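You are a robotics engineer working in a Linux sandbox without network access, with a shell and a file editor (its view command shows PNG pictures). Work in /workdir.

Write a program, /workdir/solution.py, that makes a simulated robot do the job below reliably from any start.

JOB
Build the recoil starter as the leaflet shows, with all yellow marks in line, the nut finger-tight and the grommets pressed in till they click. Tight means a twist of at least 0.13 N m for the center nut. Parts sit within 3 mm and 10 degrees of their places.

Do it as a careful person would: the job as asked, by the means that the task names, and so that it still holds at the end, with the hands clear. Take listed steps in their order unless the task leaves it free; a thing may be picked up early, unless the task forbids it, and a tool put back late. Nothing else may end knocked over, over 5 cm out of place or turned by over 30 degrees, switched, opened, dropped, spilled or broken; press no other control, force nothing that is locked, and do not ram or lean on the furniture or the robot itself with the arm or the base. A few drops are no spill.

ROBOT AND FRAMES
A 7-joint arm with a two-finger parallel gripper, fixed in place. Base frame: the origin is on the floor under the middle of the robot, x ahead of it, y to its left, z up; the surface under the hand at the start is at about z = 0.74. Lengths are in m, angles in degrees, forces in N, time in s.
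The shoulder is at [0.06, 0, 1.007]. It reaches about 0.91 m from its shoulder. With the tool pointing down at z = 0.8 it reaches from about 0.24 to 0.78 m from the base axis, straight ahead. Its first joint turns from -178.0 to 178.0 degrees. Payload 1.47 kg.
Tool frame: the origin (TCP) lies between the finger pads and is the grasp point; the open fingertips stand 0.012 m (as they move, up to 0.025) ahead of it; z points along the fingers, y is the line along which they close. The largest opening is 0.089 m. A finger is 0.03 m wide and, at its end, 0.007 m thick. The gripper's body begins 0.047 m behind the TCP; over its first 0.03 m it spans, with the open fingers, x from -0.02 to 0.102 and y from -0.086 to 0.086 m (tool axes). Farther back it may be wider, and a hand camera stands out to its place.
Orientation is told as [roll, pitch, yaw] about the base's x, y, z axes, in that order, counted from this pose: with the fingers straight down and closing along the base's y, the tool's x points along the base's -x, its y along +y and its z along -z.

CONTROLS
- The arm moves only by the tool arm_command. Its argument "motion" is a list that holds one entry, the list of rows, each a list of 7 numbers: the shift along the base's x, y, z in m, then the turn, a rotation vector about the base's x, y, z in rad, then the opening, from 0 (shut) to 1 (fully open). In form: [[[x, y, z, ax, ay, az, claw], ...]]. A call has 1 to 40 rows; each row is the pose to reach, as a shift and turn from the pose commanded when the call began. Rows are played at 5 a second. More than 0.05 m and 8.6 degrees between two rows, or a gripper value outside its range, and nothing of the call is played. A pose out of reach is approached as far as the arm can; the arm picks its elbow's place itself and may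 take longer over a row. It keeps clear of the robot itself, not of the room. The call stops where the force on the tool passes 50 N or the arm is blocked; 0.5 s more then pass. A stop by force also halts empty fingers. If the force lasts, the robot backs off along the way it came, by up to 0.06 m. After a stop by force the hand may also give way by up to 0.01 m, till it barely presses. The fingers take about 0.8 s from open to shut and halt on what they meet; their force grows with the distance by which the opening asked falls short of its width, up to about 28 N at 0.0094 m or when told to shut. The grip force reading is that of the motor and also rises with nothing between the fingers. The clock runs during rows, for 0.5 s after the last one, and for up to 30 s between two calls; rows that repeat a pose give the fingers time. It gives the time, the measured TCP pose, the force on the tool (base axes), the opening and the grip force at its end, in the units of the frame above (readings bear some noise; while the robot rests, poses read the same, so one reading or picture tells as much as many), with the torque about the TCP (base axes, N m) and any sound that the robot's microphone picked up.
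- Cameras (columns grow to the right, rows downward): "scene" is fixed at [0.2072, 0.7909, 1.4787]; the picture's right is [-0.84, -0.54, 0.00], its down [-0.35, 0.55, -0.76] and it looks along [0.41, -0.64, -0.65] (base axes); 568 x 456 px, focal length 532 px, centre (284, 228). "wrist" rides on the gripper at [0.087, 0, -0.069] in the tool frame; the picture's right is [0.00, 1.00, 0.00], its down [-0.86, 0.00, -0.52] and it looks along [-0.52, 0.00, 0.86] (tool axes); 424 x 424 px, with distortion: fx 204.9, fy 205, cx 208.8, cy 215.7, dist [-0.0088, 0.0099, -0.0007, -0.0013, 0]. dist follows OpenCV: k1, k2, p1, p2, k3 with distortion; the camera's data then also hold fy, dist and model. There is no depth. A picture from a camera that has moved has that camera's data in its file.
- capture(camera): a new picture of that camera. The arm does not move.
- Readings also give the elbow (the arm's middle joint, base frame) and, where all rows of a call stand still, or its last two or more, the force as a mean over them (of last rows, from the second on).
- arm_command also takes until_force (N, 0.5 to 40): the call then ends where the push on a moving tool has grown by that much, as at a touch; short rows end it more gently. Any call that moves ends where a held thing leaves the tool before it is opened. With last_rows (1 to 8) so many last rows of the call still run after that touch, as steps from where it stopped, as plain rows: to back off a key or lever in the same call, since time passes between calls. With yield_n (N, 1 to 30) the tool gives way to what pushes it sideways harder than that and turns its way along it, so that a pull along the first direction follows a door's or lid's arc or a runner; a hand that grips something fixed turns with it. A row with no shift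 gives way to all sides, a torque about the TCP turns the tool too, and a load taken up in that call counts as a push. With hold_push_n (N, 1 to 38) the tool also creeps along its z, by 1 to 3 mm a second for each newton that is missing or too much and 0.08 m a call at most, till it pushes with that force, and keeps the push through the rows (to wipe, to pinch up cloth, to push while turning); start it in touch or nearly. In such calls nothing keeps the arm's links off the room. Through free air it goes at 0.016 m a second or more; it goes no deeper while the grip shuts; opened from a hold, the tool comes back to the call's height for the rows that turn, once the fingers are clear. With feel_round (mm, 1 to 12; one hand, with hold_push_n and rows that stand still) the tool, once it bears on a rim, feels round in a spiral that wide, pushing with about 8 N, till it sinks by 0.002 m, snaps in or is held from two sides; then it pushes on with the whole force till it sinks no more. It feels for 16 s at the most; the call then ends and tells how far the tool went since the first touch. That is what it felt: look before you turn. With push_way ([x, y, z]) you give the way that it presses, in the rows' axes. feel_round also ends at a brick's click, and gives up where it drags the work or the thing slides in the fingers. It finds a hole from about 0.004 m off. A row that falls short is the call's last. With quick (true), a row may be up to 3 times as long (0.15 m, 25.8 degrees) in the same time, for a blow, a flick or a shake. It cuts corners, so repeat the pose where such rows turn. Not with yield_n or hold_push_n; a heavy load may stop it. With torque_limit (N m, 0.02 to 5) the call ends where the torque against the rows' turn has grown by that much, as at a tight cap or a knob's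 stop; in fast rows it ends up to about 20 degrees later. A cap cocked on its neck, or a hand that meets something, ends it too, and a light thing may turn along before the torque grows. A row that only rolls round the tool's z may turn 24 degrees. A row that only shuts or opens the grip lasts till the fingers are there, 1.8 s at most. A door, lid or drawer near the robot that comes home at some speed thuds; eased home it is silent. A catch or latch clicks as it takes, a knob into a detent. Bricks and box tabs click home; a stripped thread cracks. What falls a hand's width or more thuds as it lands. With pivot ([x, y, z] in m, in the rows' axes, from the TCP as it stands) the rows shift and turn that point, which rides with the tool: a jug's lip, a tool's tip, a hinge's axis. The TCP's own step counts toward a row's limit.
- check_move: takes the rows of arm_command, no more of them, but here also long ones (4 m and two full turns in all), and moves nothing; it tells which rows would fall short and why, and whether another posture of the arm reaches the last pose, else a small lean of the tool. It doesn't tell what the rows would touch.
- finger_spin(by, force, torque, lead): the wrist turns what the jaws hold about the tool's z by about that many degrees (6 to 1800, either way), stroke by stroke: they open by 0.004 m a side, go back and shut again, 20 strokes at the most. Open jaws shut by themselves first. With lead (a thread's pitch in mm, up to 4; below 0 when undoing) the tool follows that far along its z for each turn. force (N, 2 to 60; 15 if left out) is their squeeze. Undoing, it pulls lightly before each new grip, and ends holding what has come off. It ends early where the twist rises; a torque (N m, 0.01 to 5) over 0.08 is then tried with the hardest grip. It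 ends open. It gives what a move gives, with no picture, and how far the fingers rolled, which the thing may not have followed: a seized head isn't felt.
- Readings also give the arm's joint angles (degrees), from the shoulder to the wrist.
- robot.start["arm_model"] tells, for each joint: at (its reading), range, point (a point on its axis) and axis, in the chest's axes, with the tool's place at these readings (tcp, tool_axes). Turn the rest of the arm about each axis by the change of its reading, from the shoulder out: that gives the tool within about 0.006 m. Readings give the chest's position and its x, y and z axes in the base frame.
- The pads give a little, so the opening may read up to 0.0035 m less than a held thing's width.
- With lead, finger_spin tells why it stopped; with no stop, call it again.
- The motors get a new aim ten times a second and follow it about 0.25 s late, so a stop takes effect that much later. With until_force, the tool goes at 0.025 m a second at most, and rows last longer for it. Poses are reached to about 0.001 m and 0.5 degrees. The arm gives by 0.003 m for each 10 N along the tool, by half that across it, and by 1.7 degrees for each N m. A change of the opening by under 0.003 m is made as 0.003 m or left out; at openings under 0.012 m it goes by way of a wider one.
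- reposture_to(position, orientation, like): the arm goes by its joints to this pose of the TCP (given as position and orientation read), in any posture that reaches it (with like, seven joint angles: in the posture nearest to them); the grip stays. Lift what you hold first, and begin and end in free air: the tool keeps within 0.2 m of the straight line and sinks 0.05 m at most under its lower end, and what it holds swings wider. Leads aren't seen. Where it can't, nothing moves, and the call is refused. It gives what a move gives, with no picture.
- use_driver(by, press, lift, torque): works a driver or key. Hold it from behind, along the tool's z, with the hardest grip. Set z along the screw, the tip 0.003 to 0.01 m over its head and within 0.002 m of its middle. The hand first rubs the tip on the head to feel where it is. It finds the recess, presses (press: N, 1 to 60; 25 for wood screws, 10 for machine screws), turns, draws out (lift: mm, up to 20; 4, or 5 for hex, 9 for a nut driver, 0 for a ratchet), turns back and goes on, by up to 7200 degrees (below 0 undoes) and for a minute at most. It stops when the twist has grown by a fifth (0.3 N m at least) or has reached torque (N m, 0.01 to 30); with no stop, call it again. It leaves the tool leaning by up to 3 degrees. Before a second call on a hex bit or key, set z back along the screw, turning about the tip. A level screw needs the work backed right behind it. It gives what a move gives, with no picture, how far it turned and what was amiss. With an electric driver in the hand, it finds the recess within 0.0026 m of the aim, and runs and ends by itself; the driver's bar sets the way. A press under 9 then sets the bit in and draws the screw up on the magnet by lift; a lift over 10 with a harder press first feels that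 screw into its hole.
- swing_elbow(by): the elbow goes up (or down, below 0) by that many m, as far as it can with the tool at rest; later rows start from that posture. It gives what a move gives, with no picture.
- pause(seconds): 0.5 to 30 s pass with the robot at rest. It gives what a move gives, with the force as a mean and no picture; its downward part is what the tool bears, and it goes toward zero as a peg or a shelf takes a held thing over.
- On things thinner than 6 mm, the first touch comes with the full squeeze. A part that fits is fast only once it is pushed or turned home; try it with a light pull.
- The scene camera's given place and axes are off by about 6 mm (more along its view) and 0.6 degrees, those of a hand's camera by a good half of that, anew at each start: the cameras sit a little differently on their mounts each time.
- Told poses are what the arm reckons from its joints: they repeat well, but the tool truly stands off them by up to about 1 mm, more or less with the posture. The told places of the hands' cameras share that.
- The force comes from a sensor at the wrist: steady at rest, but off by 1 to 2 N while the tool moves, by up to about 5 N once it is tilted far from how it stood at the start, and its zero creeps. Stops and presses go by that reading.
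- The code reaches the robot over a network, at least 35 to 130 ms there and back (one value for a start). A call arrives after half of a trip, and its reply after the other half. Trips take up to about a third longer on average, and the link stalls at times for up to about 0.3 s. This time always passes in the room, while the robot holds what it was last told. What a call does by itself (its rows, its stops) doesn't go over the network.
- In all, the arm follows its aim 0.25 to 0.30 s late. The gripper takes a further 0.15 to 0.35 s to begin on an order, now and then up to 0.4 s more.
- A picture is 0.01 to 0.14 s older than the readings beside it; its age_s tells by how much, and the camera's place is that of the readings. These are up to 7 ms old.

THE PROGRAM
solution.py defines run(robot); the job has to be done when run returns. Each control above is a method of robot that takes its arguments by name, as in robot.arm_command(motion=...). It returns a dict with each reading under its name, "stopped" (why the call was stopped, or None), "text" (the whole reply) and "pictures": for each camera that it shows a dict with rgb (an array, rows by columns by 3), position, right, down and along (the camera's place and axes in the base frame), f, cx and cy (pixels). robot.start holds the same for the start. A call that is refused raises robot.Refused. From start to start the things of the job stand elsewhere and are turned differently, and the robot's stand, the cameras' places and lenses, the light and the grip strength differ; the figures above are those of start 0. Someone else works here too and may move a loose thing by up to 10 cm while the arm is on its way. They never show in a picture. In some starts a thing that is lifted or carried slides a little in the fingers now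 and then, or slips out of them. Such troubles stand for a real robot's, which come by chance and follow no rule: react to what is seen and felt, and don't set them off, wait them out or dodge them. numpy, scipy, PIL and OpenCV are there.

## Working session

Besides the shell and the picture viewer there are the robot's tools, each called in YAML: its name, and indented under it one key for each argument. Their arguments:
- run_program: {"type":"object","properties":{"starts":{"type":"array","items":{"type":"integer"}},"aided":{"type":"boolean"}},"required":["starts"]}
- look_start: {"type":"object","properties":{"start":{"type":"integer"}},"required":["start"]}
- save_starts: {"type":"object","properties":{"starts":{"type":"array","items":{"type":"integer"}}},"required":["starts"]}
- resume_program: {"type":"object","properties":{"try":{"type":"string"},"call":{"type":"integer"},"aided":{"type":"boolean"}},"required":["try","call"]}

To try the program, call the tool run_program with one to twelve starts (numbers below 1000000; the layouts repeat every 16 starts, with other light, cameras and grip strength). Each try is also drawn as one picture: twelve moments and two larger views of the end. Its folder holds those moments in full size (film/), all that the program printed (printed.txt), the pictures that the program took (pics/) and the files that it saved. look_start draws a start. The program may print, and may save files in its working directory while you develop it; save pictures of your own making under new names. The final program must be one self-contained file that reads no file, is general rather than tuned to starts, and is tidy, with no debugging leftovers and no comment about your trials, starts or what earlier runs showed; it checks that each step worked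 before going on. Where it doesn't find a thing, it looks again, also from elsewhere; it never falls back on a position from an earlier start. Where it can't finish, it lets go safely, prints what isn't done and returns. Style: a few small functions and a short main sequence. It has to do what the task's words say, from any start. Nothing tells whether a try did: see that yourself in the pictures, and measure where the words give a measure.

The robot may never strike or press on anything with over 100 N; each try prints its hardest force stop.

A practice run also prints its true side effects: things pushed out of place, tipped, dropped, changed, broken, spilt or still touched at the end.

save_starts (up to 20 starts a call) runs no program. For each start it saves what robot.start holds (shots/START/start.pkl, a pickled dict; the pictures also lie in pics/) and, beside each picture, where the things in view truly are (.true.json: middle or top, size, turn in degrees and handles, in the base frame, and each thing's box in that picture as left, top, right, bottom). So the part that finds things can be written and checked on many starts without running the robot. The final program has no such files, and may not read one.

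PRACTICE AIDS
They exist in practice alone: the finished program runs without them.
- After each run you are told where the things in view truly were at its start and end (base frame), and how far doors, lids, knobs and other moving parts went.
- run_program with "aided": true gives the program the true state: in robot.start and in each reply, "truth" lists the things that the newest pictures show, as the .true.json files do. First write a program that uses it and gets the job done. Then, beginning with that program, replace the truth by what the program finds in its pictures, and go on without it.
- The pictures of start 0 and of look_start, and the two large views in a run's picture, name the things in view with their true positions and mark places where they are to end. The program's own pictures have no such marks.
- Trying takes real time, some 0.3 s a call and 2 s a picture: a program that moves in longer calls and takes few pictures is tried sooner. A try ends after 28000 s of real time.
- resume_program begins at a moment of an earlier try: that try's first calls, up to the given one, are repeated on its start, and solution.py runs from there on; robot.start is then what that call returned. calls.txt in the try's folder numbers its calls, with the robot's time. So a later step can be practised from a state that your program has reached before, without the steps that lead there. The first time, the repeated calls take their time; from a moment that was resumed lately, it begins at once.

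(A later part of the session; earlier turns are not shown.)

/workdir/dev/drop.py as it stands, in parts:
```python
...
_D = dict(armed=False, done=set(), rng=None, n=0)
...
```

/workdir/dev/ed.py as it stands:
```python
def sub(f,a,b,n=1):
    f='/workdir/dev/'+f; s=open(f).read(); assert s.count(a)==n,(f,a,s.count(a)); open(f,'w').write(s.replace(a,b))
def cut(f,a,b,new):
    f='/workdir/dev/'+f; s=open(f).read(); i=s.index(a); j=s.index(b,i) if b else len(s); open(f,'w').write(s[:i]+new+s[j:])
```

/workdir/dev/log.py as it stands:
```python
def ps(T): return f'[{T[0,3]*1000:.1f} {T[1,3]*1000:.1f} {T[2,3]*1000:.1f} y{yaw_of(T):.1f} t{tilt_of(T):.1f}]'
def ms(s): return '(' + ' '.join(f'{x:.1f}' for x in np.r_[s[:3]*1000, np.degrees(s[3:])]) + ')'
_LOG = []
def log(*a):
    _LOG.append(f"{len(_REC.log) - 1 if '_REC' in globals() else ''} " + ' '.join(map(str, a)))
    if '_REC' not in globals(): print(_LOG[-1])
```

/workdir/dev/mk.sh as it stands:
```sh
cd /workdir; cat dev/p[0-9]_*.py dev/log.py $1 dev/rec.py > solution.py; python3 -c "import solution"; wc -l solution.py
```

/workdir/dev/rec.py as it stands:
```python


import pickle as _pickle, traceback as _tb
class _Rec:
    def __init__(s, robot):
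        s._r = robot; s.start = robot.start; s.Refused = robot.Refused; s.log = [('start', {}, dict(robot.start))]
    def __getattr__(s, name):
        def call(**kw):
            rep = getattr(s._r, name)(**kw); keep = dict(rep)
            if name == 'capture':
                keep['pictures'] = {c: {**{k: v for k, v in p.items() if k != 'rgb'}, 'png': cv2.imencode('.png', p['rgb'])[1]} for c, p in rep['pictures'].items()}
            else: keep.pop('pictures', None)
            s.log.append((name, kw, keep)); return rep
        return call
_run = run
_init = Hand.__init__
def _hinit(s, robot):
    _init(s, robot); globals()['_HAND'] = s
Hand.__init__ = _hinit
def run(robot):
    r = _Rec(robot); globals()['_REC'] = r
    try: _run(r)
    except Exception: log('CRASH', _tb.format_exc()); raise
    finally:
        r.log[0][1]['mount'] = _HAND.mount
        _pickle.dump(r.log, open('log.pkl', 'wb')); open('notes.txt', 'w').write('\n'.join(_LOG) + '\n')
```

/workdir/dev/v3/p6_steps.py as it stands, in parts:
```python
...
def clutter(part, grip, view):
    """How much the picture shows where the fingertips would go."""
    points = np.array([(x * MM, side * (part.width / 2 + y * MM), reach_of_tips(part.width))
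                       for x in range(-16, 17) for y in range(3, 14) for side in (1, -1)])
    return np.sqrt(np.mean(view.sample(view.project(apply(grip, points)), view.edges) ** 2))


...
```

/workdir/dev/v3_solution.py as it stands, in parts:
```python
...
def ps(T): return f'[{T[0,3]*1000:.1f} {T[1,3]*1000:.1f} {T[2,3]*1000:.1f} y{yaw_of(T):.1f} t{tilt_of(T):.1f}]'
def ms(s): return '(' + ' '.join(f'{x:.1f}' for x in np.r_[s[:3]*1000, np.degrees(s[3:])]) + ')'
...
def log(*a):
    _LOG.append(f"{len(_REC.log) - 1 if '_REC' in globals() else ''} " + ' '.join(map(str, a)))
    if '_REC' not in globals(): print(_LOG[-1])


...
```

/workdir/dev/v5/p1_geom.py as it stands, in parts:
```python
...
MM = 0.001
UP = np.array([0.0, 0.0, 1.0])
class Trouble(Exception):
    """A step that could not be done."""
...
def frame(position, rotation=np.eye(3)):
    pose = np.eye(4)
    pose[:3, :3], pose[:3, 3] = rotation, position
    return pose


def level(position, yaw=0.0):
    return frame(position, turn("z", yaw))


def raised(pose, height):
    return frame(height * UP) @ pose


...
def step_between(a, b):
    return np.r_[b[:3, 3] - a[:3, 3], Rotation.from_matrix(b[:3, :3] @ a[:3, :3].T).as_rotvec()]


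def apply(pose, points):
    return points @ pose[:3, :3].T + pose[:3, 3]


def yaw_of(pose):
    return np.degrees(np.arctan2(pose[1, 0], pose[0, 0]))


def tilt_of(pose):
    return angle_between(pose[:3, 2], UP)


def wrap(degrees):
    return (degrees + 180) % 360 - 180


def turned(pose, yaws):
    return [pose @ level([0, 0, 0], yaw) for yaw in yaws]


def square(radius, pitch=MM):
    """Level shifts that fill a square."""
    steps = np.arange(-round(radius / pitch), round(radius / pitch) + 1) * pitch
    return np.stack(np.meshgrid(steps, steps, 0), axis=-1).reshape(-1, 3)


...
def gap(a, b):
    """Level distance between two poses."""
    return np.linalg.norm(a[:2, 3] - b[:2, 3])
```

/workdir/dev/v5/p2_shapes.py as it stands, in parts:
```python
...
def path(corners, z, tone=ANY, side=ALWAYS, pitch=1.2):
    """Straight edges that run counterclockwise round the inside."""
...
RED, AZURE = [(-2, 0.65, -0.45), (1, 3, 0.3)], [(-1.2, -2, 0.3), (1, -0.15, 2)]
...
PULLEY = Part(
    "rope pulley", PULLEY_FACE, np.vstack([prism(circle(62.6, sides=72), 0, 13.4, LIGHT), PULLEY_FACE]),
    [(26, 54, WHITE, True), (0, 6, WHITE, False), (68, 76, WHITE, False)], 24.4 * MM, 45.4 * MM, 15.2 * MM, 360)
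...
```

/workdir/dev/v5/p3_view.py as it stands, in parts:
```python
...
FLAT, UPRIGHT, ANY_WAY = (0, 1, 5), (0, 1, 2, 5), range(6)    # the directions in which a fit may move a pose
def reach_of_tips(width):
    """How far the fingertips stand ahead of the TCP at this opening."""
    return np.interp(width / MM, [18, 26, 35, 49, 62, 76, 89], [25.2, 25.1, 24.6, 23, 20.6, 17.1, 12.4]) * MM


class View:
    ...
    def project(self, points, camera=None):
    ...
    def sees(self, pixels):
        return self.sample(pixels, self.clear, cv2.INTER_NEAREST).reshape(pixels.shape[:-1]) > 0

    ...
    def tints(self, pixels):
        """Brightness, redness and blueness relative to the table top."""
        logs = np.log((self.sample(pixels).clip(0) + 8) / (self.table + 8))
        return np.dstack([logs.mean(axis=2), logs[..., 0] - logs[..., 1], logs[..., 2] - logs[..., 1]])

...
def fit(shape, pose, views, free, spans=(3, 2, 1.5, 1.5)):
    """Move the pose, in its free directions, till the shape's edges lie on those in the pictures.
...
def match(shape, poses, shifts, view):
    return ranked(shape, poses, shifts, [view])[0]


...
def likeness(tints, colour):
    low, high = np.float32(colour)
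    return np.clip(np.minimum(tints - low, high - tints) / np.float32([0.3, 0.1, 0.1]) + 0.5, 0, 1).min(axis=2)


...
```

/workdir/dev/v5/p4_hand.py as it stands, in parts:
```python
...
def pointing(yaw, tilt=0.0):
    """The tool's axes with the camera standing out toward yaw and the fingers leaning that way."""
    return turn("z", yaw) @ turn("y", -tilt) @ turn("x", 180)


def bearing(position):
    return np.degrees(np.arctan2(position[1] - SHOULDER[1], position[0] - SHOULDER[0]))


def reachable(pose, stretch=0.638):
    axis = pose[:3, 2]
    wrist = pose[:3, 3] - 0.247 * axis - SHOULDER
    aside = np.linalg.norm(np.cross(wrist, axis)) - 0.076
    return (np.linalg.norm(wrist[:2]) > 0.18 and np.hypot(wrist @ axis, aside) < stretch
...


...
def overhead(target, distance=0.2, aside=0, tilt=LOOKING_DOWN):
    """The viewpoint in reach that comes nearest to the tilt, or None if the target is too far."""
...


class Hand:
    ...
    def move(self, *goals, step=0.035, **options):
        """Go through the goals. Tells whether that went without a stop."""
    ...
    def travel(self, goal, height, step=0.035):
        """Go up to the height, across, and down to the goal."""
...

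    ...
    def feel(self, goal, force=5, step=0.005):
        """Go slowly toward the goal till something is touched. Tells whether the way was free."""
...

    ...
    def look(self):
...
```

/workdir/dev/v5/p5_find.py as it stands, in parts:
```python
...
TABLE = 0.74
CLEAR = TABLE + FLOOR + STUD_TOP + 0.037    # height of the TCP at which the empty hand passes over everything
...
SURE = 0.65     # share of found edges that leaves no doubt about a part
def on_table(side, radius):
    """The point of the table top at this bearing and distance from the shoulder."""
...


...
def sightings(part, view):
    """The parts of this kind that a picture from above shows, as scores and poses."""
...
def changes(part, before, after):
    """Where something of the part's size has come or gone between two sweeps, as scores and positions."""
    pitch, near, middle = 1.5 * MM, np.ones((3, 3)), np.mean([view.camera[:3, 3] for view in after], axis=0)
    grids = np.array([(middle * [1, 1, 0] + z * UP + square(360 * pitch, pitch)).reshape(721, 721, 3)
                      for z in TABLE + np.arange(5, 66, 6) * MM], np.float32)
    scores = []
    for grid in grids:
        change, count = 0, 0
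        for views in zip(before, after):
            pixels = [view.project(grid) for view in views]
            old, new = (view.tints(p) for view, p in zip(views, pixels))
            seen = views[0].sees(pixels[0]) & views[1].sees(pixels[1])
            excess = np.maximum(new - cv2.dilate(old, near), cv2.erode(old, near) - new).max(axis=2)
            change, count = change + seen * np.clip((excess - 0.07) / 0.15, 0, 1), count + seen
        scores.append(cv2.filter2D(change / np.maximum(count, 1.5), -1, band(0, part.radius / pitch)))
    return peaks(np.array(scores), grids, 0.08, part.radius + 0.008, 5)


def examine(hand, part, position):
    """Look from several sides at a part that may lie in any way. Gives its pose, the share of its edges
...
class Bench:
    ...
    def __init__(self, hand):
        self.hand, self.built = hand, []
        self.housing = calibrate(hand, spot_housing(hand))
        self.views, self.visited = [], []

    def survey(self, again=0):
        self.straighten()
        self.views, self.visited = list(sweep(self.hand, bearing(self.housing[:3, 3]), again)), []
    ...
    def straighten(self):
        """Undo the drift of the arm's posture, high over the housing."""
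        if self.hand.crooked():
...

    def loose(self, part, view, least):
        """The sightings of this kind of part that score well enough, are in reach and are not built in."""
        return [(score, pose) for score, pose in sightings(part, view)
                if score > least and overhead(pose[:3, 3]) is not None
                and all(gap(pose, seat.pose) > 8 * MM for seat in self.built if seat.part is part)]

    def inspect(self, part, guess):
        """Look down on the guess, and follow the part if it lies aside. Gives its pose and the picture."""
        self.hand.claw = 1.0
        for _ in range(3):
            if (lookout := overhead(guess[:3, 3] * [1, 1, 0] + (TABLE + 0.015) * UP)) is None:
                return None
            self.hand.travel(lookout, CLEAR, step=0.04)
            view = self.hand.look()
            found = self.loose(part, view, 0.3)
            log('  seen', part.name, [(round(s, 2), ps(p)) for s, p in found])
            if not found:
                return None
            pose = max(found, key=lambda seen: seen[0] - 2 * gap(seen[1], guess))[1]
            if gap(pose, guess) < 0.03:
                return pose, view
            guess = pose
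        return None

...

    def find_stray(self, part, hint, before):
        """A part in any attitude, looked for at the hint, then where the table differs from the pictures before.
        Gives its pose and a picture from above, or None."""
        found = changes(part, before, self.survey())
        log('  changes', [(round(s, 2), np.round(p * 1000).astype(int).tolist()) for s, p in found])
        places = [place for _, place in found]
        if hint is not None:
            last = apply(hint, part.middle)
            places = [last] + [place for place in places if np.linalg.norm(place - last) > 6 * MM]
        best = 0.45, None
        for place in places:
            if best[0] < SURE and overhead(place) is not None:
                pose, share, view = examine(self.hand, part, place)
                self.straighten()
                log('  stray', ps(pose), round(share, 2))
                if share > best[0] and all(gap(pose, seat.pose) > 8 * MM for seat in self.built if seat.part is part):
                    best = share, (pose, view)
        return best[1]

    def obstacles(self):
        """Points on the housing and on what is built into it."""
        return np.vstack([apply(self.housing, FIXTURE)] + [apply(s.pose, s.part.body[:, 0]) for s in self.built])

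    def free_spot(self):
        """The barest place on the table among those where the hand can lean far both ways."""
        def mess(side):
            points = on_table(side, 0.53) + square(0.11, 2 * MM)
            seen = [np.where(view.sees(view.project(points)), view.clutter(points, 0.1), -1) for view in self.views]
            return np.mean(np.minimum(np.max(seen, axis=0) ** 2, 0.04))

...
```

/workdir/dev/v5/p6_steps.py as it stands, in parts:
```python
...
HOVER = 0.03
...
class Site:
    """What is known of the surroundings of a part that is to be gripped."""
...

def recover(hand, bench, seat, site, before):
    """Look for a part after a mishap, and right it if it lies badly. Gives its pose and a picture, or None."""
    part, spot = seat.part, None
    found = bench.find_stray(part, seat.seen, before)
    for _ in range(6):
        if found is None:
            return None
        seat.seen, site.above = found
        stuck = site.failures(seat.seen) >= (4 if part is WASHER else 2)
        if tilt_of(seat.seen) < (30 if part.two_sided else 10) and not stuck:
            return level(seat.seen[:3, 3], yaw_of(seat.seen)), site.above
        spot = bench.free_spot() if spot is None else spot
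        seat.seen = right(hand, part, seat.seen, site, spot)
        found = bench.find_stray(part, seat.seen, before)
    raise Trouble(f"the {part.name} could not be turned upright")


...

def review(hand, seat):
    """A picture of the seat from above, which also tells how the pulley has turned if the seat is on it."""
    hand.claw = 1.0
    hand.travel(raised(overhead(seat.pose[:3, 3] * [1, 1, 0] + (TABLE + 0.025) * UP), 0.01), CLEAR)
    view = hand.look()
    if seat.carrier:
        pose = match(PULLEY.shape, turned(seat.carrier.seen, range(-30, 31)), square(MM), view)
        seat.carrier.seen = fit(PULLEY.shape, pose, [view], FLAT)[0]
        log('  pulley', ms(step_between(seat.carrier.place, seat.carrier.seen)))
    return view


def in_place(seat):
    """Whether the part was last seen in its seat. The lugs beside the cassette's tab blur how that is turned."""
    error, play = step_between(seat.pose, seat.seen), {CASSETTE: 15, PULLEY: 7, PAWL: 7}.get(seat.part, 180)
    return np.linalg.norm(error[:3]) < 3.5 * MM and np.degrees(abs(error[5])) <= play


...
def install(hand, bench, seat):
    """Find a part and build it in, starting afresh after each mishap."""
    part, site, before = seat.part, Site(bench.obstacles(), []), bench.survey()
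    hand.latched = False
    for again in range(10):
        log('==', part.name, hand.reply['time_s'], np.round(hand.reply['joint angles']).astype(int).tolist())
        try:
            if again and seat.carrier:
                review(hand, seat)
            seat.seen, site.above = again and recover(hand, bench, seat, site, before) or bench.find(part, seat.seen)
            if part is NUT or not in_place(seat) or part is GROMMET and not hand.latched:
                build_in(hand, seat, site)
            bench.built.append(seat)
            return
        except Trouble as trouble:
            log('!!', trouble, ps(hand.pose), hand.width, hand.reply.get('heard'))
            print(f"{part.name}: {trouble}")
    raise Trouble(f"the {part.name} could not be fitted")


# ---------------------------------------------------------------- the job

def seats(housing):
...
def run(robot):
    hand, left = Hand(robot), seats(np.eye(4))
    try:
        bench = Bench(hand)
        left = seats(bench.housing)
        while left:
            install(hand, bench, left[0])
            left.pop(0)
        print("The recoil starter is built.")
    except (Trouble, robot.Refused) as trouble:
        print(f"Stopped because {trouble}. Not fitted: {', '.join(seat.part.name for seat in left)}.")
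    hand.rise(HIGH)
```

```bash
cd /workdir; grep -v 'sides\|mirror\|  tri\|  seen\|mess' runs/024_start132/notes.txt | cut -c1-200 | awk '/== friction/{f=1} f' | head -90
```

```text
417 == friction spring 991.6 [32, -12, -64, 141, -38, 13, 28]
425   grip [555.8 499.9 774.9 y-24.7 t179.0] w 0.0208 of 0.0220 (0.4 0.1 -0.4 0.0 -0.1 -0.1)
429   hand 0.0208 (0.0 0.0 2.0 0.0 0.0 0.0) 0.31
431   down (0.2 0.4 2.3 -0.1 0.1 0.0) 0.0208 [0.0, -0.7, 0.5] None
436   check (0.6 0.3 0.1 0.0 0.0 0.3) 0.9
444 == pawl retainer 1036.2 [35, -14, -67, 141, -41, 13, 30]
452   grip [742.6 -124.3 767.5 y9.7 t180.0] w 0.0284 of 0.0290 (0.2 0.6 0.2 0.2 0.1 0.1)
456 !! lost [721.9 15.8 856.6 y13.2 t179.9] 0.0168 None
459 !! the arm hook [721.1 16.7 886.0 y13.2 t179.9] 0.0368 None
459 == pawl retainer 1062.5 [153, -53, -130, 66, -39, 76, 6]
470   TRUE [0.737, -0.078, 0.745]t0
470   changes [(0.7, [735, -80, 745]), (0.63, [741, -133, 745]), (0.49, [693, -112, 793]), (0.44, [702, -40, 793]), (0.32, [764, -37, 745])]
478   stray [745.7 -109.0 753.1 y-108.4 t46.0] 0.15
486   stray [737.4 -78.1 740.4 y69.8 t0.7] 0.88
492   grip [737.3 -78.3 768.2 y43.4 t180.0] w 0.0284 of 0.0290 (0.3 0.1 -0.2 0.0 0.0 -0.2)
496   hand 0.0284 (0.0 0.0 -0.2 0.0 0.0 0.0) 0.84
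498   down (0.5 -0.0 -1.2 -0.0 0.0 0.0) 0.0284 [-0.1, -0.4, 0.1] None
503   check (0.6 -0.0 -0.9 0.0 0.0 -0.0) 0.71
511 == copper washer 1196.9 [8, -8, -39, 143, -19, 10, 14]
519   grip [555.2 444.9 777.3 y-8.1 t180.0] w 0.0216 of 0.0220 (-0.1 0.2 -0.1 0.1 -0.0 -0.2)
523 !! lost [640.1 200.1 847.0 y21.2 t179.9] 0.0092 None
526 !! the arm hook [640.0 200.1 877.3 y21.2 t179.9] 0.03 None
526 == copper washer 1228.3 [37, 35, -23, 87, 15, 62, -11]
534   TRUE [0.635, 0.231, 0.792]t0
534   changes [(0.88, [636, 231, 793]), (0.67, [556, 447, 751]), (0.42, [558, 428, 775]), (0.33, [651, 219, 769]), (0.3, [559, 408, 793])]
542   stray [560.2 441.8 749.0 y73.7 t82.2] 0.5
550   stray [635.7 231.1 790.8 y8.2 t1.3] 0.95
556   grip [637.8 221.4 812.6 y101.9 t180.0] w 0.0096 of 0.0220 (-1.0 6.7 4.7 0.1 -0.2 -0.1)
558 !! the copper washer was missed [636.5 228.3 846.9 y101.9 t179.8] 0.0296 None
558 == copper washer 1294.6 [34, 37, -17, 87, 12, 58, -87]
566   TRUE [0.644, 0.237, 0.792]t0
566   changes [(0.9, [645, 237, 793]), (0.65, [556, 444, 757]), (0.38, [663, 229, 769]), (0.37, [558, 424, 775]), (0.37, [657, 252, 751])]
574   stray [644.6 236.9 790.9 y92.3 t3.0] 0.97
580   grip [650.4 240.6 815.5 y32.1 t166.0] w 0.0096 of 0.0220 (0.7 0.3 2.6 -0.0 -0.1 -0.1)
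582 !! the copper washer was missed [650.5 240.6 845.3 y32.0 t165.9] 0.0304 None
582 == copper washer 1342.8 [33, 32, -13, 100, 16, 36, -21]
590   TRUE [0.63, 0.263, 0.778]t4
590   changes [(0.91, [631, 262, 775]), (0.64, [556, 448, 751]), (0.43, [613, 274, 805]), (0.43, [649, 255, 751]), (0.4, [558, 429, 775])]
598   stray [655.4 251.6 780.7 y-119.6 t75.2] 0.53
606   stray [629.9 262.8 776.8 y114.9 t3.2] 0.89
612   grip [630.7 272.8 798.0 y84.8 t180.0] w 0.0104 of 0.0220 (1.1 0.5 4.0 -0.0 -0.1 -0.4)
614 !! the copper washer was missed [632.1 273.3 831.2 y84.4 t179.9] 0.0304 None
614 == copper washer 1409.5 [34, 40, -11, 83, 8, 58, -64]
622   TRUE [0.635, 0.267, 0.778]t3
622   changes [(0.92, [637, 267, 775]), (0.67, [556, 444, 757]), (0.49, [655, 259, 751]), (0.42, [619, 277, 805]), (0.4, [649, 282, 745])]
630   stray [635.7 267.5 776.5 y-177.1 t4.3] 0.92
636   grip [635.0 274.1 801.2 y94.9 t166.0] w 0.0208 of 0.0220 (0.8 -0.0 1.7 0.2 -0.1 -0.2)
640   hand 0.0208 (0.0 0.0 0.7 0.0 0.0 0.0) 0.76
642   down (0.5 0.9 2.5 0.2 -0.1 -0.1) 0.0208 [0.0, 0.1, 0.0] None
647   check (0.3 0.4 -0.4 0.0 0.0 -0.2) 0.75
655 == center nut 1477.9 [8, -8, -38, 143, -19, 10, 14]
663   grip [560.1 405.0 776.5 y59.4 t180.0] w 0.0168 of 0.0170 (0.6 0.0 0.5 -0.1 0.1 0.1)
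667   hand 0.0168 (0.0 0.0 0.1 -0.0 0.0 -1.7) 1.0
669   down (-0.5 -0.3 7.9 0.2 -0.1 0.0) 0.0168 [0.9, -0.9, 0.1] None
670   spin 3.4 1080.0 None None
671   spin 0.6 900.0 None None
672   spin -0.1 183.0 the twist at the wrist rose to the torque asked for None
682 == mounting grommet 1670.3 [-14, -6, -16, 143, -6, 9, 4]
690   grip [535.3 -45.1 781.0 y-5.4 t180.0] w 0.0184 of 0.0190 (0.1 0.3 0.0 -0.2 -0.2 0.1)
694   hand 0.0184 (0.0 0.0 0.6 0.0 0.0 0.0) 0.95
696   down (0.4 0.4 1.1 0.2 0.0 0.0) 0.0188 [0.1, -0.3, 0.5] None
697   press (0.6 0.2 -1.6 0.3 0.1 -0.1) 0.0188 snap [-1.0, -0.5, 2.6] stopped in row 22: the force on the tool changed b
702   check (0.4 0.2 0.1 0.0 0.0 0.1) 1.0
710 == mounting grommet 1713.2 [-9, -7, -21, 143, -10, 9, 7]
718   grip [535.5 -95.2 781.6 y-11.3 t180.0] w 0.018 of 0.0190 (-0.1 -0.3 -0.6 -0.1 0.1 0.0)
722 !! lost [658.8 36.3 862.5 y4.4 t179.7] 0.0076 None
725 !! the arm hook [658.7 36.0 892.4 y4.4 t179.7] 0.0268 None
725 == mounting grommet 1738.7 [18, 30, -18, 90, 10, 62, -7]
733   TRUE [0.535, 0.005, 0.755]t0 [0.594, 0.12, 0.777]t0 [0.606, -0.032, 0.749]t0
733   changes [(0.98, [612, -41, 745]), (0.91, [606, -24, 745]), (0.73, [594, -38, 745]), (0.72, [540, -98, 757]), (0.5, [601, 6, 799])]
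741   stray [536.5 -95.8 755.8 y-30.4 t149.5] 0.39
749   stray [606.9 -31.3 740.2 y158.0 t2.2] 0.69
755   grip [606.5 -31.7 775.9 y-13.3 t180.0] w 0.0184 of 0.0190 (0.1 0.1 -0.3 -0.3 0.2 -0.1)
759   hand 0.0184 (0.0 0.0 -0.1 0.0 0.0 0.0) 0.97
761   down (0.1 0.2 1.2 -0.1 -0.1 0.0) 0.0188 [-0.9, -0.3, 0.2] None
762   press (1.0 0.3 -1.6 0.0 -0.1 0.0) 0.0188 snap [-0.2, -0.2, 1.7] stopped in row 27: the force on the tool changed b
767   check (-0.1 -0.2 0.3 0.0 0.0 0.1) 0.94
775 == mounting grommet 1830.3 [-4, -7, -26, 143, -12, 9, 9]
783   grip [535.2 4.9 780.9 y10.6 t180.0] w 0.0184 of 0.0190 (0.1 -0.8 0.2 -0.1 -0.0 -0.1)
787   hand 0.0188 (0.0 0.0 1.1 0.0 0.0 0.0) 0.65
789   down (0.3 -0.9 5.7 0.1 -0.1 0.0) 0.0188 [-0.6, -1.2, 0.0] None
790   felt (-0.4 -1.2 1.4 1.1 -1.2 0.4) 0.0188 None  it sank and bears again, or is held from t
791   press (-0.2 -0.7 -0.8 0.7 -1.2 0.5) 0.0184 snap [-0.2, 0.0, 2.0] stopped in row 23: the force on the tool changed b
796   check (0.4 -0.4 -0.2 0.0 0.0 0.1) 1.0
```

```bash
cd /workdir; cat > /tmp/e1.py <<'E'
import sys; sys.path.insert(0,'/workdir/dev')
from ed import *
sub('p5_find.py',"part.radius + 0.008, 5)","part.radius + 0.008, 9)")
sub('p5_find.py',"""        self.views, self.visited = [], []

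    def survey""","""        self.views, self.visited = [], []
        self.before = {}    # for each kind of part, the survey from when its turn came

    def survey""")
cut('p5_find.py',"    def loose(self","    def inspect(self",'''    def built_in(self, part, pose):
        return any(gap(pose, seat.pose) < 8 * MM for seat in self.built if seat.part is part)

    def loose(self, part, view, least):
        """The sightings of this kind of part that score well enough, are in reach and are not built in."""
        return [(score, pose) for score, pose in sightings(part, view)
                if score > least and overhead(pose[:3, 3]) is not None and not self.built_in(part, pose)]

''')
cut('p5_find.py',"    def find_stray(self","    def obstacles(self",'''    def leads(self, part, hint):
        """Where a part may lie after a mishap: at the hint, or where the table has changed."""
        known = [apply(seat.pose, part.middle) for seat in self.built if seat.part is part]
        found = changes(part, self.before[part], self.survey())
        log('  changes', [(round(s, 2), np.round(p * 1000).astype(int).tolist()) for s, p in found])
        last = [] if hint is None else [apply(hint, part.middle)]
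        places = [place for _, place in found if all(np.linalg.norm(place - other) > 8 * MM for other in known + last)]
        return [place for place in last + places[:5 + len(known)] if overhead(place) is not None]

    def find_stray(self, part, hint):
        """A part in any attitude, but none of its untouched fellows. Gives its pose and a picture, or None."""
        fellows = [pose for view in self.before[part] for _, pose in self.loose(part, view, 0.3)
                   if hint is None or gap(pose, hint) > 8 * MM]
        best, found = 0.45, None
        for place in self.leads(part, hint):
            pose, share, view = examine(self.hand, part, place)
            self.straighten()
            untouched = tilt_of(pose) < 15 and any(gap(pose, fellow) < 8 * MM for fellow in fellows)
            log('  stray', ps(pose), round(share, 2), 'untouched' * untouched)
            if share > best and not untouched and not self.built_in(part, pose):
                best, found = share, (pose, view)
            if best >= SURE:
                break
        return found

''')
cut('p5_find.py',"        def mess(side):",None,'''        def mess(side, radius, size):
            points = on_table(side, radius) + square(size, 2 * MM)
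            seen = [np.where(view.sees(view.project(points)), view.clutter(points, 0.1), -1) for view in self.views]
            return np.mean(np.minimum(np.max(seen, axis=0) ** 2, 0.04))

        log('  mess', [(round(mess(s, 0.53, 0.11) ** .5 * 1000), round(mess(s, 0.51, 0.03) ** .5 * 1000)) for s in range(-40, 46, 5)])
        return on_table(min(range(-40, 46, 5), key=lambda side: mess(side, 0.53, 0.11) + mess(side, 0.51, 0.03)), 0.51)
''')
sub('p6_steps.py',"def recover(hand, bench, seat, site, before):","def recover(hand, bench, seat, site):")
sub('p6_steps.py',"bench.find_stray(part, seat.seen, before)","bench.find_stray(part, seat.seen)",2)
sub('p6_steps.py',"recover(hand, bench, seat, site, before) or","recover(hand, bench, seat, site) or")
sub('p6_steps.py',"""    part, site, before = seat.part, Site(bench.obstacles(), []), bench.survey()
""","""    part, site = seat.part, Site(bench.obstacles(), [])
    bench.before.setdefault(part, bench.survey())
""")
cut('p6_steps.py',"def review(hand, seat):","def in_place",'''def review(hand, seat):
    """A picture of the seat from above, which also tells how the pulley has turned if it is or carries the seat."""
    hand.claw, pulley = 1.0, seat.carrier or seat
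    hand.travel(raised(overhead(seat.pose[:3, 3] * [1, 1, 0] + (TABLE + 0.025) * UP), 0.01), CLEAR)
    view = hand.look()
    if pulley.part is PULLEY:
        pose = match(PULLEY.shape, turned(pulley.seen, range(-30, 31)), square(MM), view)
        pulley.seen = fit(PULLEY.shape, pose, [view], FLAT)[0]
        log('  pulley', ms(step_between(pulley.place, pulley.seen)))
    return view


''')
sub('p6_steps.py',"""# ---------------------------------------------------------------- the job
""",'''def turn_pulley(hand, pose, by):
    """Drag the pulley round, with the shut fingers on its face between two pawls."""
    touches = [level([0, 0, 0], angle + 72) @ frame([0.056, 0, 13.4 * MM + reach_of_tips(0)], pointing(yaw))
               for angle in PIN_ANGLES for yaw in (-90, 90)]
    touch = min(touches, key=lambda touch: abs(wrap(yaw_of(pose @ touch) - bearing(pose[:3, 3]))))
    hand.claw = 0.0
    hand.travel(raised(pose @ touch, HOVER), CLEAR)
    hand.feel(raised(pose @ touch, -4 * MM), force=3)
    log('  drag', round(by, 1), ms(step_between(pose @ touch, hand.pose)), hand.reply['ft_force'])
    hand.move(*turned(pose, np.linspace(0, by, 7)[1:]) @ np.linalg.inv(pose) @ hand.aim, step=2 * MM)
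    log('  dragged', hand.reply['ft_force'], hand.reply['stopped'])
    hand.move(raised(hand.aim, HOVER), step=0.01)


def look_over(hand, bench):
    """Make sure that the later steps have left the pulley's mark in line and the pawls on their pins."""
    pawls = [seat for seat in bench.built if seat.carrier]
    pulley, beside_retainer = pawls[0].carrier, np.array([(-2, -5, 10), (2, -5, 10), (20, -1, 10), (25, -2, 10)]) * MM
    for _ in range(4):
        view = review(hand, pulley)
        by = wrap(yaw_of(pulley.place) - yaw_of(pulley.seen))
        if abs(by) < 2.5:
            break
        turn_pulley(hand, pulley.seen, by)
    else:
        raise Trouble("the yellow marks may not be in line")
    log('  blue', [np.round(likeness(view.tints(view.project(apply(seat.pose, beside_retainer))), AZURE), 2).tolist() for seat in pawls])
    for seat in pawls:
        if likeness(view.tints(view.project(apply(seat.pose, beside_retainer))), AZURE).mean() < 0.3:
            raise Trouble("a starter pawl has come off its pin")


# ---------------------------------------------------------------- the job
''')
sub('p6_steps.py',"""            left.pop(0)
""","""            left.pop(0)
        look_over(hand, bench)
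""")
sub('p6_steps.py',"""Not fitted: {', '.join(seat.part.name for seat in left)}.")""","""Not fitted: {', '.join(seat.part.name for seat in left) or 'none'}.")""")
E
python3 /tmp/e1.py
cat > dev/drop2.py <<'E'
WHICH = lambda r: [r.choice([3, 4]), 5] if r.random() < .5 else [r.choice([3, 4])]
_look_over = look_over
def look_over(hand, bench):
    pulley = [s for s in bench.built if s.part is PULLEY][0]
    review(hand, pulley)
    turn_pulley(hand, pulley.seen, _D['rng'].choice([-15, -6, 6, 15]))
    _look_over(hand, bench)
E
cat dev/drop.py dev/drop2.py > /tmp/hook.py; sh dev/mk.sh /tmp/hook.py
```

```text
1418 solution.py
```

```bash
cd /workdir; sed -i '1s/.*/_W = WHICH; WHICH = lambda r: _W(r)[:2]/' dev/drop2.py; cat dev/drop.py dev/drop2.py > /tmp/hook.py; sh dev/mk.sh /tmp/hook.py
```

```text
1418 solution.py
```

run_program:
  starts: [128,130,135]
  aided: true

```text
start 128: the program crashed; ended at 170 s after 92 calls; force stops 0; side effects: none; picture: runs/025_start128/film.png
truly, at the start (base frame, m): spring cassette middle [0.74, 0.005, 0.75], turned -104.0 degrees; rope pulley middle [0.721, 0.455, 0.752], turned -55.0 degrees; starter pawl middle [0.539, 0.072, 0.745], turned -95.0 degrees; starter pawl middle [0.609, 0.044, 0.745], turned -89.0 degrees; starter pawl middle [0.648, -0.002, 0.745], turned -78.0 degrees; friction spring middle [0.557, 0.5, 0.752], turned -97.0 degrees; pawl retainer middle [0.826, -0.108, 0.745], turned -121.0 degrees; copper washer middle [0.555, 0.445, 0.757], turned -90.0 degrees; center nut middle [0.555, 0.39, 0.754], turned -90.0 degrees; mounting grommet middle [0.535, 0.005, 0.755], turned -90.0 degrees; mounting grommet middle [0.535, -0.045, 0.755], turned -90.0 degrees; mounting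 grommet middle [0.535, -0.095, 0.755], turned -90.0 degrees
truly, at the end (base frame, m): spring cassette middle [0.635, 0.2, 0.761], turned -90.0 degrees; rope pulley middle [0.666, 0.261, 0.795], turned -74.0 degrees; starter pawl middle [0.539, 0.072, 0.745], turned -95.0 degrees; starter pawl middle [0.609, 0.044, 0.745], turned -89.0 degrees; starter pawl middle [0.648, -0.002, 0.745], turned -78.0 degrees; friction spring middle [0.557, 0.5, 0.752], turned -97.0 degrees; pawl retainer middle [0.826, -0.108, 0.745], turned -121.0 degrees; copper washer middle [0.555, 0.445, 0.757], turned -90.0 degrees; center nut middle [0.555, 0.39, 0.754], turned -90.0 degrees; mounting grommet middle [0.535, 0.005, 0.755], turned -90.0 degrees; mounting grommet middle [0.535, -0.045, 0.755], turned -90.0 degrees; mounting grommet middle [0.535, -0.095, 0.755], turned -90.0 degrees; leaflet middle [0.947, 0.232, 0.873], turned -89.0 degrees
rope pulley: the arm hook
Traceback (most recent call last):
  File "solution.py", line 1414, in run
    try: _run(r)
         ~~~~^^^
  File "solution.py", line 1333, in run
    install(hand, bench, left[0])
    ~~~~~~~^^^^^^^^^^^^^^^^^^^^^^
  File "solution.py", line 1384, in install
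    _install(hand, bench, seat)
    ~~~~~~~~^^^^^^^^^^^^^^^^^^^
  File "solution.py", line 1268, in install
    seat.seen, site.above = again and recover(hand, bench, seat, site) or bench.find(part, seat.seen)
                                      ~~~~~~~^^^^^^^^^^^^^^^^^^^^^^^^^
  File "solution.py", line 1103, in recover
    found = bench.find_stray(part, seat.seen)
  File "solution.py", line 861, in find_stray
    log('  stray', ps(pose), round(share, 2), 'untouched' * untouched)
                                              ~~~~~~~~~~~~^~~~~~~~~~~
TypeError: can't multiply sequence by non-int of type 'numpy.bool'

start 130: the program crashed; ended at 166 s after 92 calls; force stops 0; side effects: none; picture: runs/025_start130/film.png
truly, at the start (base frame, m): spring cassette middle [0.718, 0.029, 0.75], turned -86.0 degrees; rope pulley middle [0.678, 0.448, 0.752], turned -89.0 degrees; starter pawl middle [0.609, -0.01, 0.745], turned -81.0 degrees; starter pawl middle [0.611, -0.055, 0.745], turned -105.0 degrees; starter pawl middle [0.615, -0.147, 0.745], turned -112.0 degrees; friction spring middle [0.555, 0.5, 0.752], turned -90.0 degrees; pawl retainer middle [0.725, -0.103, 0.745], turned -100.0 degrees; copper washer middle [0.555, 0.445, 0.757], turned -90.0 degrees; center nut middle [0.555, 0.39, 0.754], turned -90.0 degrees; mounting grommet middle [0.535, 0.005, 0.755], turned -90.0 degrees; mounting grommet middle [0.535, -0.045, 0.755], turned -90.0 degrees; mounting grommet middle [0.535, -0.095, 0.755], turned -90.0 degrees
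truly, at the end (base frame, m): spring cassette middle [0.634, 0.2, 0.761], turned -91.0 degrees; rope pulley middle [0.68, 0.403, 0.752], turned -89.0 degrees; starter pawl middle [0.609, -0.01, 0.745], turned -81.0 degrees; starter pawl middle [0.611, -0.055, 0.745], turned -105.0 degrees; starter pawl middle [0.615, -0.147, 0.745], turned -112.0 degrees; friction spring middle [0.555, 0.5, 0.752], turned -90.0 degrees; pawl retainer middle [0.725, -0.103, 0.745], turned -100.0 degrees; copper washer middle [0.555, 0.445, 0.757], turned -90.0 degrees; center nut middle [0.555, 0.39, 0.754], turned -90.0 degrees; mounting grommet middle [0.535, 0.005, 0.755], turned -90.0 degrees; mounting grommet middle [0.535, -0.045, 0.755], turned -90.0 degrees; mounting grommet middle [0.535, -0.095, 0.755], turned -90.0 degrees; leaflet middle [0.947, 0.082, 0.873], turned -102.0 degrees
rope pulley: the arm hook
Traceback (most recent call last):
  File "solution.py", line 1414, in run
    try: _run(r)
         ~~~~^^^
  File "solution.py", line 1333, in run
    install(hand, bench, left[0])
    ~~~~~~~^^^^^^^^^^^^^^^^^^^^^^
  File "solution.py", line 1384, in install
    _install(hand, bench, seat)
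    ~~~~~~~~^^^^^^^^^^^^^^^^^^^
  File "solution.py", line 1268, in install
    seat.seen, site.above = again and recover(hand, bench, seat, site) or bench.find(part, seat.seen)
                                      ~~~~~~~^^^^^^^^^^^^^^^^^^^^^^^^^
  File "solution.py", line 1103, in recover
    found = bench.find_stray(part, seat.seen)
  File "solution.py", line 861, in find_stray
    log('  stray', ps(pose), round(share, 2), 'untouched' * untouched)
                                              ~~~~~~~~~~~~^~~~~~~~~~~
TypeError: can't multiply sequence by non-int of type 'numpy.bool'

start 135: the program crashed; ended at 168 s after 92 calls; force stops 0; side effects: none; picture: runs/025_start135/film.png
truly, at the start (base frame, m): spring cassette middle [0.751, 0.039, 0.75], turned -77.0 degrees; rope pulley middle [0.692, 0.415, 0.752], turned -64.0 degrees; starter pawl middle [0.568, 0.059, 0.745], turned -101.0 degrees; starter pawl middle [0.624, 0.004, 0.745], turned -91.0 degrees; starter pawl middle [0.591, -0.097, 0.745], turned -88.0 degrees; friction spring middle [0.555, 0.5, 0.752], turned -90.0 degrees; pawl retainer middle [0.785, -0.111, 0.745], turned -94.0 degrees; copper washer middle [0.555, 0.445, 0.757], turned -90.0 degrees; center nut middle [0.551, 0.409, 0.754], turned -94.0 degrees; mounting grommet middle [0.535, 0.005, 0.755], turned -90.0 degrees; mounting grommet middle [0.535, -0.045, 0.755], turned -90.0 degrees; mounting grommet middle [0.535, -0.095, 0.755], turned -90.0 degrees
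truly, at the end (base frame, m): spring cassette middle [0.634, 0.2, 0.761], turned -90.0 degrees; rope pulley middle [0.675, 0.336, 0.776], turned -78.0 degrees; starter pawl middle [0.568, 0.059, 0.745], turned -101.0 degrees; starter pawl middle [0.624, 0.004, 0.745], turned -91.0 degrees; starter pawl middle [0.591, -0.097, 0.745], turned -88.0 degrees; friction spring middle [0.555, 0.5, 0.752], turned -90.0 degrees; pawl retainer middle [0.785, -0.111, 0.745], turned -94.0 degrees; copper washer middle [0.555, 0.445, 0.757], turned -90.0 degrees; center nut middle [0.551, 0.409, 0.754], turned -94.0 degrees; mounting grommet middle [0.535, 0.005, 0.755], turned -90.0 degrees; mounting grommet middle [0.535, -0.045, 0.755], turned -90.0 degrees; mounting grommet middle [0.535, -0.095, 0.755], turned -90.0 degrees; leaflet middle [0.939, 0.22, 0.873], turned -90.0 degrees
rope pulley: the arm hook
Traceback (most recent call last):
  File "solution.py", line 1414, in run
    try: _run(r)
         ~~~~^^^
  File "solution.py", line 1333, in run
    install(hand, bench, left[0])
    ~~~~~~~^^^^^^^^^^^^^^^^^^^^^^
  File "solution.py", line 1384, in install
    _install(hand, bench, seat)
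    ~~~~~~~~^^^^^^^^^^^^^^^^^^^
  File "solution.py", line 1268, in install
    seat.seen, site.above = again and recover(hand, bench, seat, site) or bench.find(part, seat.seen)
                                      ~~~~~~~^^^^^^^^^^^^^^^^^^^^^^^^^
  File "solution.py", line 1103, in recover
    found = bench.find_stray(part, seat.seen)
  File "solution.py", line 861, in find_stray
    log('  stray', ps(pose), round(share, 2), 'untouched' * untouched)
                                              ~~~~~~~~~~~~^~~~~~~~~~~
TypeError: can't multiply sequence by non-int of type 'numpy.bool'
```

```bash
cd /workdir; sed -i "s/'untouched' \* untouched/'untouched' if untouched else ''/" dev/p5_find.py; sh dev/mk.sh /tmp/hook.py; cat > /tmp/t.py <<'E'
exec(open('/workdir/dev/common.py').read())
class H:
    claw=1; aim=pose=frame([.6,.2,.9],pointing(20)); reply={'ft_force':0,'stopped':None}
    def travel(s,g,h): s.aim=s.pose=g; print('travel',ps(g),reachable(g))
    def feel(s,g,**k): s.aim=s.pose=g; print('feel',ps(g))
    def move(s,*gs,**k):
        for g in gs: print('move',ps(g))
        s.aim=s.pose=gs[-1]
turn_pulley(H(),level([.64,.2,.7633],180),10)
E
python3 /tmp/t.py
```

```text
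1418 solution.py
travel [602.5 241.6 831.9 y42.0 t180.0] True
feel [602.5 241.6 797.9 y42.0 t180.0]
   drag 10 (0.0 0.0 -4.0 0.0 0.0 0.0) 0
move [601.3 240.5 797.9 y43.7 t180.0]
move [600.2 239.4 797.9 y45.3 t180.0]
move [599.0 238.2 797.9 y47.0 t180.0]
move [598.0 237.0 797.9 y48.7 t180.0]
move [596.9 235.7 797.9 y50.3 t180.0]
move [595.9 234.5 797.9 y52.0 t180.0]
   dragged 0 None
move [595.9 234.5 827.9 y52.0 t180.0]
```

run_program:
  starts: [128,130,135]
  aided: true

```text
start 128: the program ran to its end; ended at 1741 s after 720 calls; force stops 0; side effects: none; picture: runs/026_start128/film.png
truly, at the start (base frame, m): spring cassette middle [0.74, 0.005, 0.75], turned -104.0 degrees; rope pulley middle [0.721, 0.455, 0.752], turned -55.0 degrees; starter pawl middle [0.539, 0.072, 0.745], turned -95.0 degrees; starter pawl middle [0.609, 0.044, 0.745], turned -89.0 degrees; starter pawl middle [0.648, -0.002, 0.745], turned -78.0 degrees; friction spring middle [0.557, 0.5, 0.752], turned -97.0 degrees; pawl retainer middle [0.826, -0.108, 0.745], turned -121.0 degrees; copper washer middle [0.555, 0.445, 0.757], turned -90.0 degrees; center nut middle [0.555, 0.39, 0.754], turned -90.0 degrees; mounting grommet middle [0.535, 0.005, 0.755], turned -90.0 degrees; mounting grommet middle [0.535, -0.045, 0.755], turned -90.0 degrees; mounting grommet middle [0.535, -0.095, 0.755], turned -90.0 degrees
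truly, at the end (base frame, m): rope pulley middle [0.64, 0.2, 0.775], turned -91.0 degrees; starter pawl middle [0.654, 0.243, 0.782], turned 60.0 degrees; starter pawl middle [0.671, 0.167, 0.782], turned -60.0 degrees; starter pawl middle [0.597, 0.19, 0.782], turned 179.0 degrees; pawl retainer middle [0.64, 0.2, 0.795], turned -97.0 degrees; copper washer middle [0.639, 0.2, 0.801], turned -103.0 degrees; center nut middle [0.64, 0.2, 0.808], turned -87.0 degrees; mounting grommet middle [0.732, 0.2, 0.777], turned -85.0 degrees; mounting grommet middle [0.594, 0.12, 0.777], turned -27.0 degrees; mounting grommet middle [0.594, 0.279, 0.777], turned -49.0 degrees; leaflet middle [0.947, 0.232, 0.873], turned -89.0 degrees
spring cassette: the arm stopped in row 10: the held thing left the tool; the commanded pose is now the measured one
rope pulley: the arm hook
starter pawl: the arm hook
starter pawl: something is in the way of the fingers at the starter pawl
starter pawl: something is in the way of the fingers at the starter pawl
pawl retainer: the arm stopped in row 4: the held thing left the tool; the commanded pose is now the measured one
mounting grommet: the arm stopped in row 10: the held thing left the tool; the commanded pose is now the measured one
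The recoil starter is built.

start 130: the program ran to its end; ended at 3605 s after 1162 calls; force stops 0; side effects: none; picture: runs/026_start130/film.png
truly, at the start (base frame, m): spring cassette middle [0.718, 0.029, 0.75], turned -86.0 degrees; rope pulley middle [0.678, 0.448, 0.752], turned -89.0 degrees; starter pawl middle [0.609, -0.01, 0.745], turned -81.0 degrees; starter pawl middle [0.611, -0.055, 0.745], turned -105.0 degrees; starter pawl middle [0.615, -0.147, 0.745], turned -112.0 degrees; friction spring middle [0.555, 0.5, 0.752], turned -90.0 degrees; pawl retainer middle [0.725, -0.103, 0.745], turned -100.0 degrees; copper washer middle [0.555, 0.445, 0.757], turned -90.0 degrees; center nut middle [0.555, 0.39, 0.754], turned -90.0 degrees; mounting grommet middle [0.535, 0.005, 0.755], turned -90.0 degrees; mounting grommet middle [0.535, -0.045, 0.755], turned -90.0 degrees; mounting grommet middle [0.535, -0.095, 0.755], turned -90.0 degrees
truly, at the end (base frame, m): rope pulley middle [0.64, 0.199, 0.775], turned -98.0 degrees; starter pawl middle [0.666, 0.163, 0.782], turned -68.0 degrees; starter pawl middle [0.596, 0.195, 0.782], turned 173.0 degrees; starter pawl middle [0.658, 0.241, 0.782], turned 51.0 degrees; pawl retainer middle [0.641, 0.2, 0.795], turned -152.0 degrees; copper washer middle [0.64, 0.2, 0.801], turned -45.0 degrees; center nut middle [0.64, 0.2, 0.808], turned -87.0 degrees; mounting grommet middle [0.594, 0.279, 0.777], turned -76.0 degrees; mounting grommet middle [0.732, 0.2, 0.777], turned -67.0 degrees; mounting grommet middle [0.594, 0.12, 0.777], turned -64.0 degrees; leaflet middle [0.947, 0.082, 0.873], turned -102.0 degrees
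spring cassette: the arm stopped in row 7: the held thing left the tool; the commanded pose is now the measured one
spring cassette: the spring cassette can't be gripped as it lies
spring cassette: the spring cassette left the fingers
rope pulley: the arm hook
rope pulley: the arm stopped in row 6: the held thing left the tool; the commanded pose is now the measured one
starter pawl: the arm hook
starter pawl: the arm stopped in row 7: the held thing left the tool; the commanded pose is now the measured one
starter pawl: the arm stopped in row 10: the held thing left the tool; the commanded pose is now the measured one
starter pawl: the starter pawl was missed
center nut: the arm stopped in row 5: the held thing left the tool; the commanded pose is now the measured one
Stopped because the yellow marks may not be in line. Not fitted: none.

start 135: the program ran to its end; ended at 1643 s after 589 calls; force stops 0; side effects: none; picture: runs/026_start135/film.png
truly, at the start (base frame, m): spring cassette middle [0.751, 0.039, 0.75], turned -77.0 degrees; rope pulley middle [0.692, 0.415, 0.752], turned -64.0 degrees; starter pawl middle [0.568, 0.059, 0.745], turned -101.0 degrees; starter pawl middle [0.624, 0.004, 0.745], turned -91.0 degrees; starter pawl middle [0.591, -0.097, 0.745], turned -88.0 degrees; friction spring middle [0.555, 0.5, 0.752], turned -90.0 degrees; pawl retainer middle [0.785, -0.111, 0.745], turned -94.0 degrees; copper washer middle [0.555, 0.445, 0.757], turned -90.0 degrees; center nut middle [0.551, 0.409, 0.754], turned -94.0 degrees; mounting grommet middle [0.535, 0.005, 0.755], turned -90.0 degrees; mounting grommet middle [0.535, -0.045, 0.755], turned -90.0 degrees; mounting grommet middle [0.535, -0.095,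 0.755], turned -90.0 degrees
truly, at the end (base frame, m): rope pulley middle [0.64, 0.2, 0.775], turned -88.0 degrees; starter pawl middle [0.651, 0.245, 0.782], turned 61.0 degrees; starter pawl middle [0.596, 0.188, 0.782], turned -178.0 degrees; starter pawl middle [0.672, 0.169, 0.782], turned -58.0 degrees; pawl retainer middle [0.64, 0.2, 0.795], turned -60.0 degrees; copper washer middle [0.641, 0.2, 0.801], turned -54.0 degrees; center nut middle [0.64, 0.2, 0.808], turned 154.0 degrees; mounting grommet middle [0.594, 0.279, 0.777], turned -76.0 degrees; mounting grommet middle [0.732, 0.2, 0.777], turned -68.0 degrees; mounting grommet middle [0.594, 0.12, 0.777], turned -65.0 degrees; leaflet middle [0.939, 0.22, 0.873], turned -90.0 degrees
rope pulley: the rope pulley is not where it was seen
rope pulley: the arm hook
starter pawl: the arm hook
The recoil starter is built.
```

```bash
cd /workdir; for s in 128 130 135; do echo "=== $s"; grep -v 'sides\|mirror' runs/026_start$s/notes.txt | cut -c1-200 | grep 'drag\|  pulley (\|blue' | tail -n 17; done
```

```text
=== 128
250   pulley (0.5 0.4 0.0 0.0 0.0 -0.1)
275   pulley (0.6 0.6 -0.5 0.0 0.0 -0.0)
308   pulley (0.6 0.5 -0.5 0.0 0.0 -0.0)
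333   pulley (0.7 0.3 -0.5 0.0 0.0 0.0)
396   pulley (0.2 0.5 -0.5 0.0 0.0 0.0)
424   pulley (-0.0 -0.5 -0.5 0.0 0.0 -0.6)
453   pulley (-0.1 -0.6 -0.5 0.0 0.0 -0.8)
713   pulley (0.5 -0.4 -0.5 0.0 0.0 -0.9)
715   drag -6 (0.1 -0.7 5.7 -0.2 -0.1 0.1) [-0.8, 1.0, 2.4]
716   dragged [-0.1, 0.5, 1.6] None
719   pulley (0.0 -0.3 -0.5 0.0 0.0 -0.8)
719   blue [[[0.9200000166893005, 0.0, 1.0, 1.0]], [[1.0, 1.0, 1.0, 1.0]], [[1.0, 1.0, 1.0, 1.0]]]
=== 130
754   pulley (0.4 -0.8 -0.2 0.0 0.0 -0.5)
910   pulley (0.5 -0.0 -0.2 0.0 0.0 0.2)
1133   pulley (0.9 0.4 -0.2 0.0 0.0 0.3)
1135   drag -15 (0.4 0.3 -0.9 -0.2 -0.1 0.0) [-0.4, -1.4, 1.4]
1136   dragged [-4.2, -0.2, 2.2] None
1139   pulley (-0.2 -1.0 -0.2 0.0 0.0 -8.3)
1141   drag 8.3 (0.6 0.1 5.5 -0.1 -0.2 0.1) [-1.1, -1.2, 0.4]
1142   dragged [-0.9, -1.1, -0.3] None
1145   pulley (-0.3 -1.1 -0.2 0.0 0.0 -8.3)
1147   drag 8.3 (-0.1 0.6 5.4 -0.1 0.1 0.0) [-1.3, -1.4, 0.7]
1148   dragged [-0.9, -1.1, 0.1] None
1151   pulley (-0.1 -0.8 -0.2 0.0 0.0 -8.3)
1153   drag 8.3 (-0.4 -0.2 5.5 0.3 0.2 -0.2) [-1.3, -1.3, 0.8]
1154   dragged [-0.5, -1.0, 0.1] None
1157   pulley (0.0 -1.0 -0.2 0.0 0.0 -8.3)
1159   drag 8.3 (-0.2 -0.7 5.4 -0.2 0.1 0.3) [-1.1, -1.4, 0.7]
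1160   dragged [-2.2, 0.1, 0.0] None
=== 135
138   pulley (0.6 0.3 0.0 0.0 0.0 0.1)
166   pulley (-0.8 0.4 -0.0 0.0 0.0 -0.2)
191   pulley (-0.9 0.5 -0.0 0.0 0.0 -0.3)
356   pulley (-0.7 0.1 -0.0 0.0 0.0 0.0)
387   pulley (-0.1 0.4 -0.0 0.0 0.0 1.2)
582   pulley (-0.4 0.9 -0.0 0.0 0.0 1.2)
584   drag 6 (0.6 0.1 -1.4 -0.0 -0.3 0.0) [0.2, -0.4, 1.3]
585   dragged [0.0, 0.0, 0.3] None
588   pulley (-0.3 0.8 -0.0 0.0 0.0 2.2)
588   blue [[[0.47999998927116394, 0.20999999344348907, 1.0, 1.0]], [[0.6399999856948853, 0.550000011920929, 1.0, 1.0]], [[1.0, 1.0, 1.0, 1.0]]]
```

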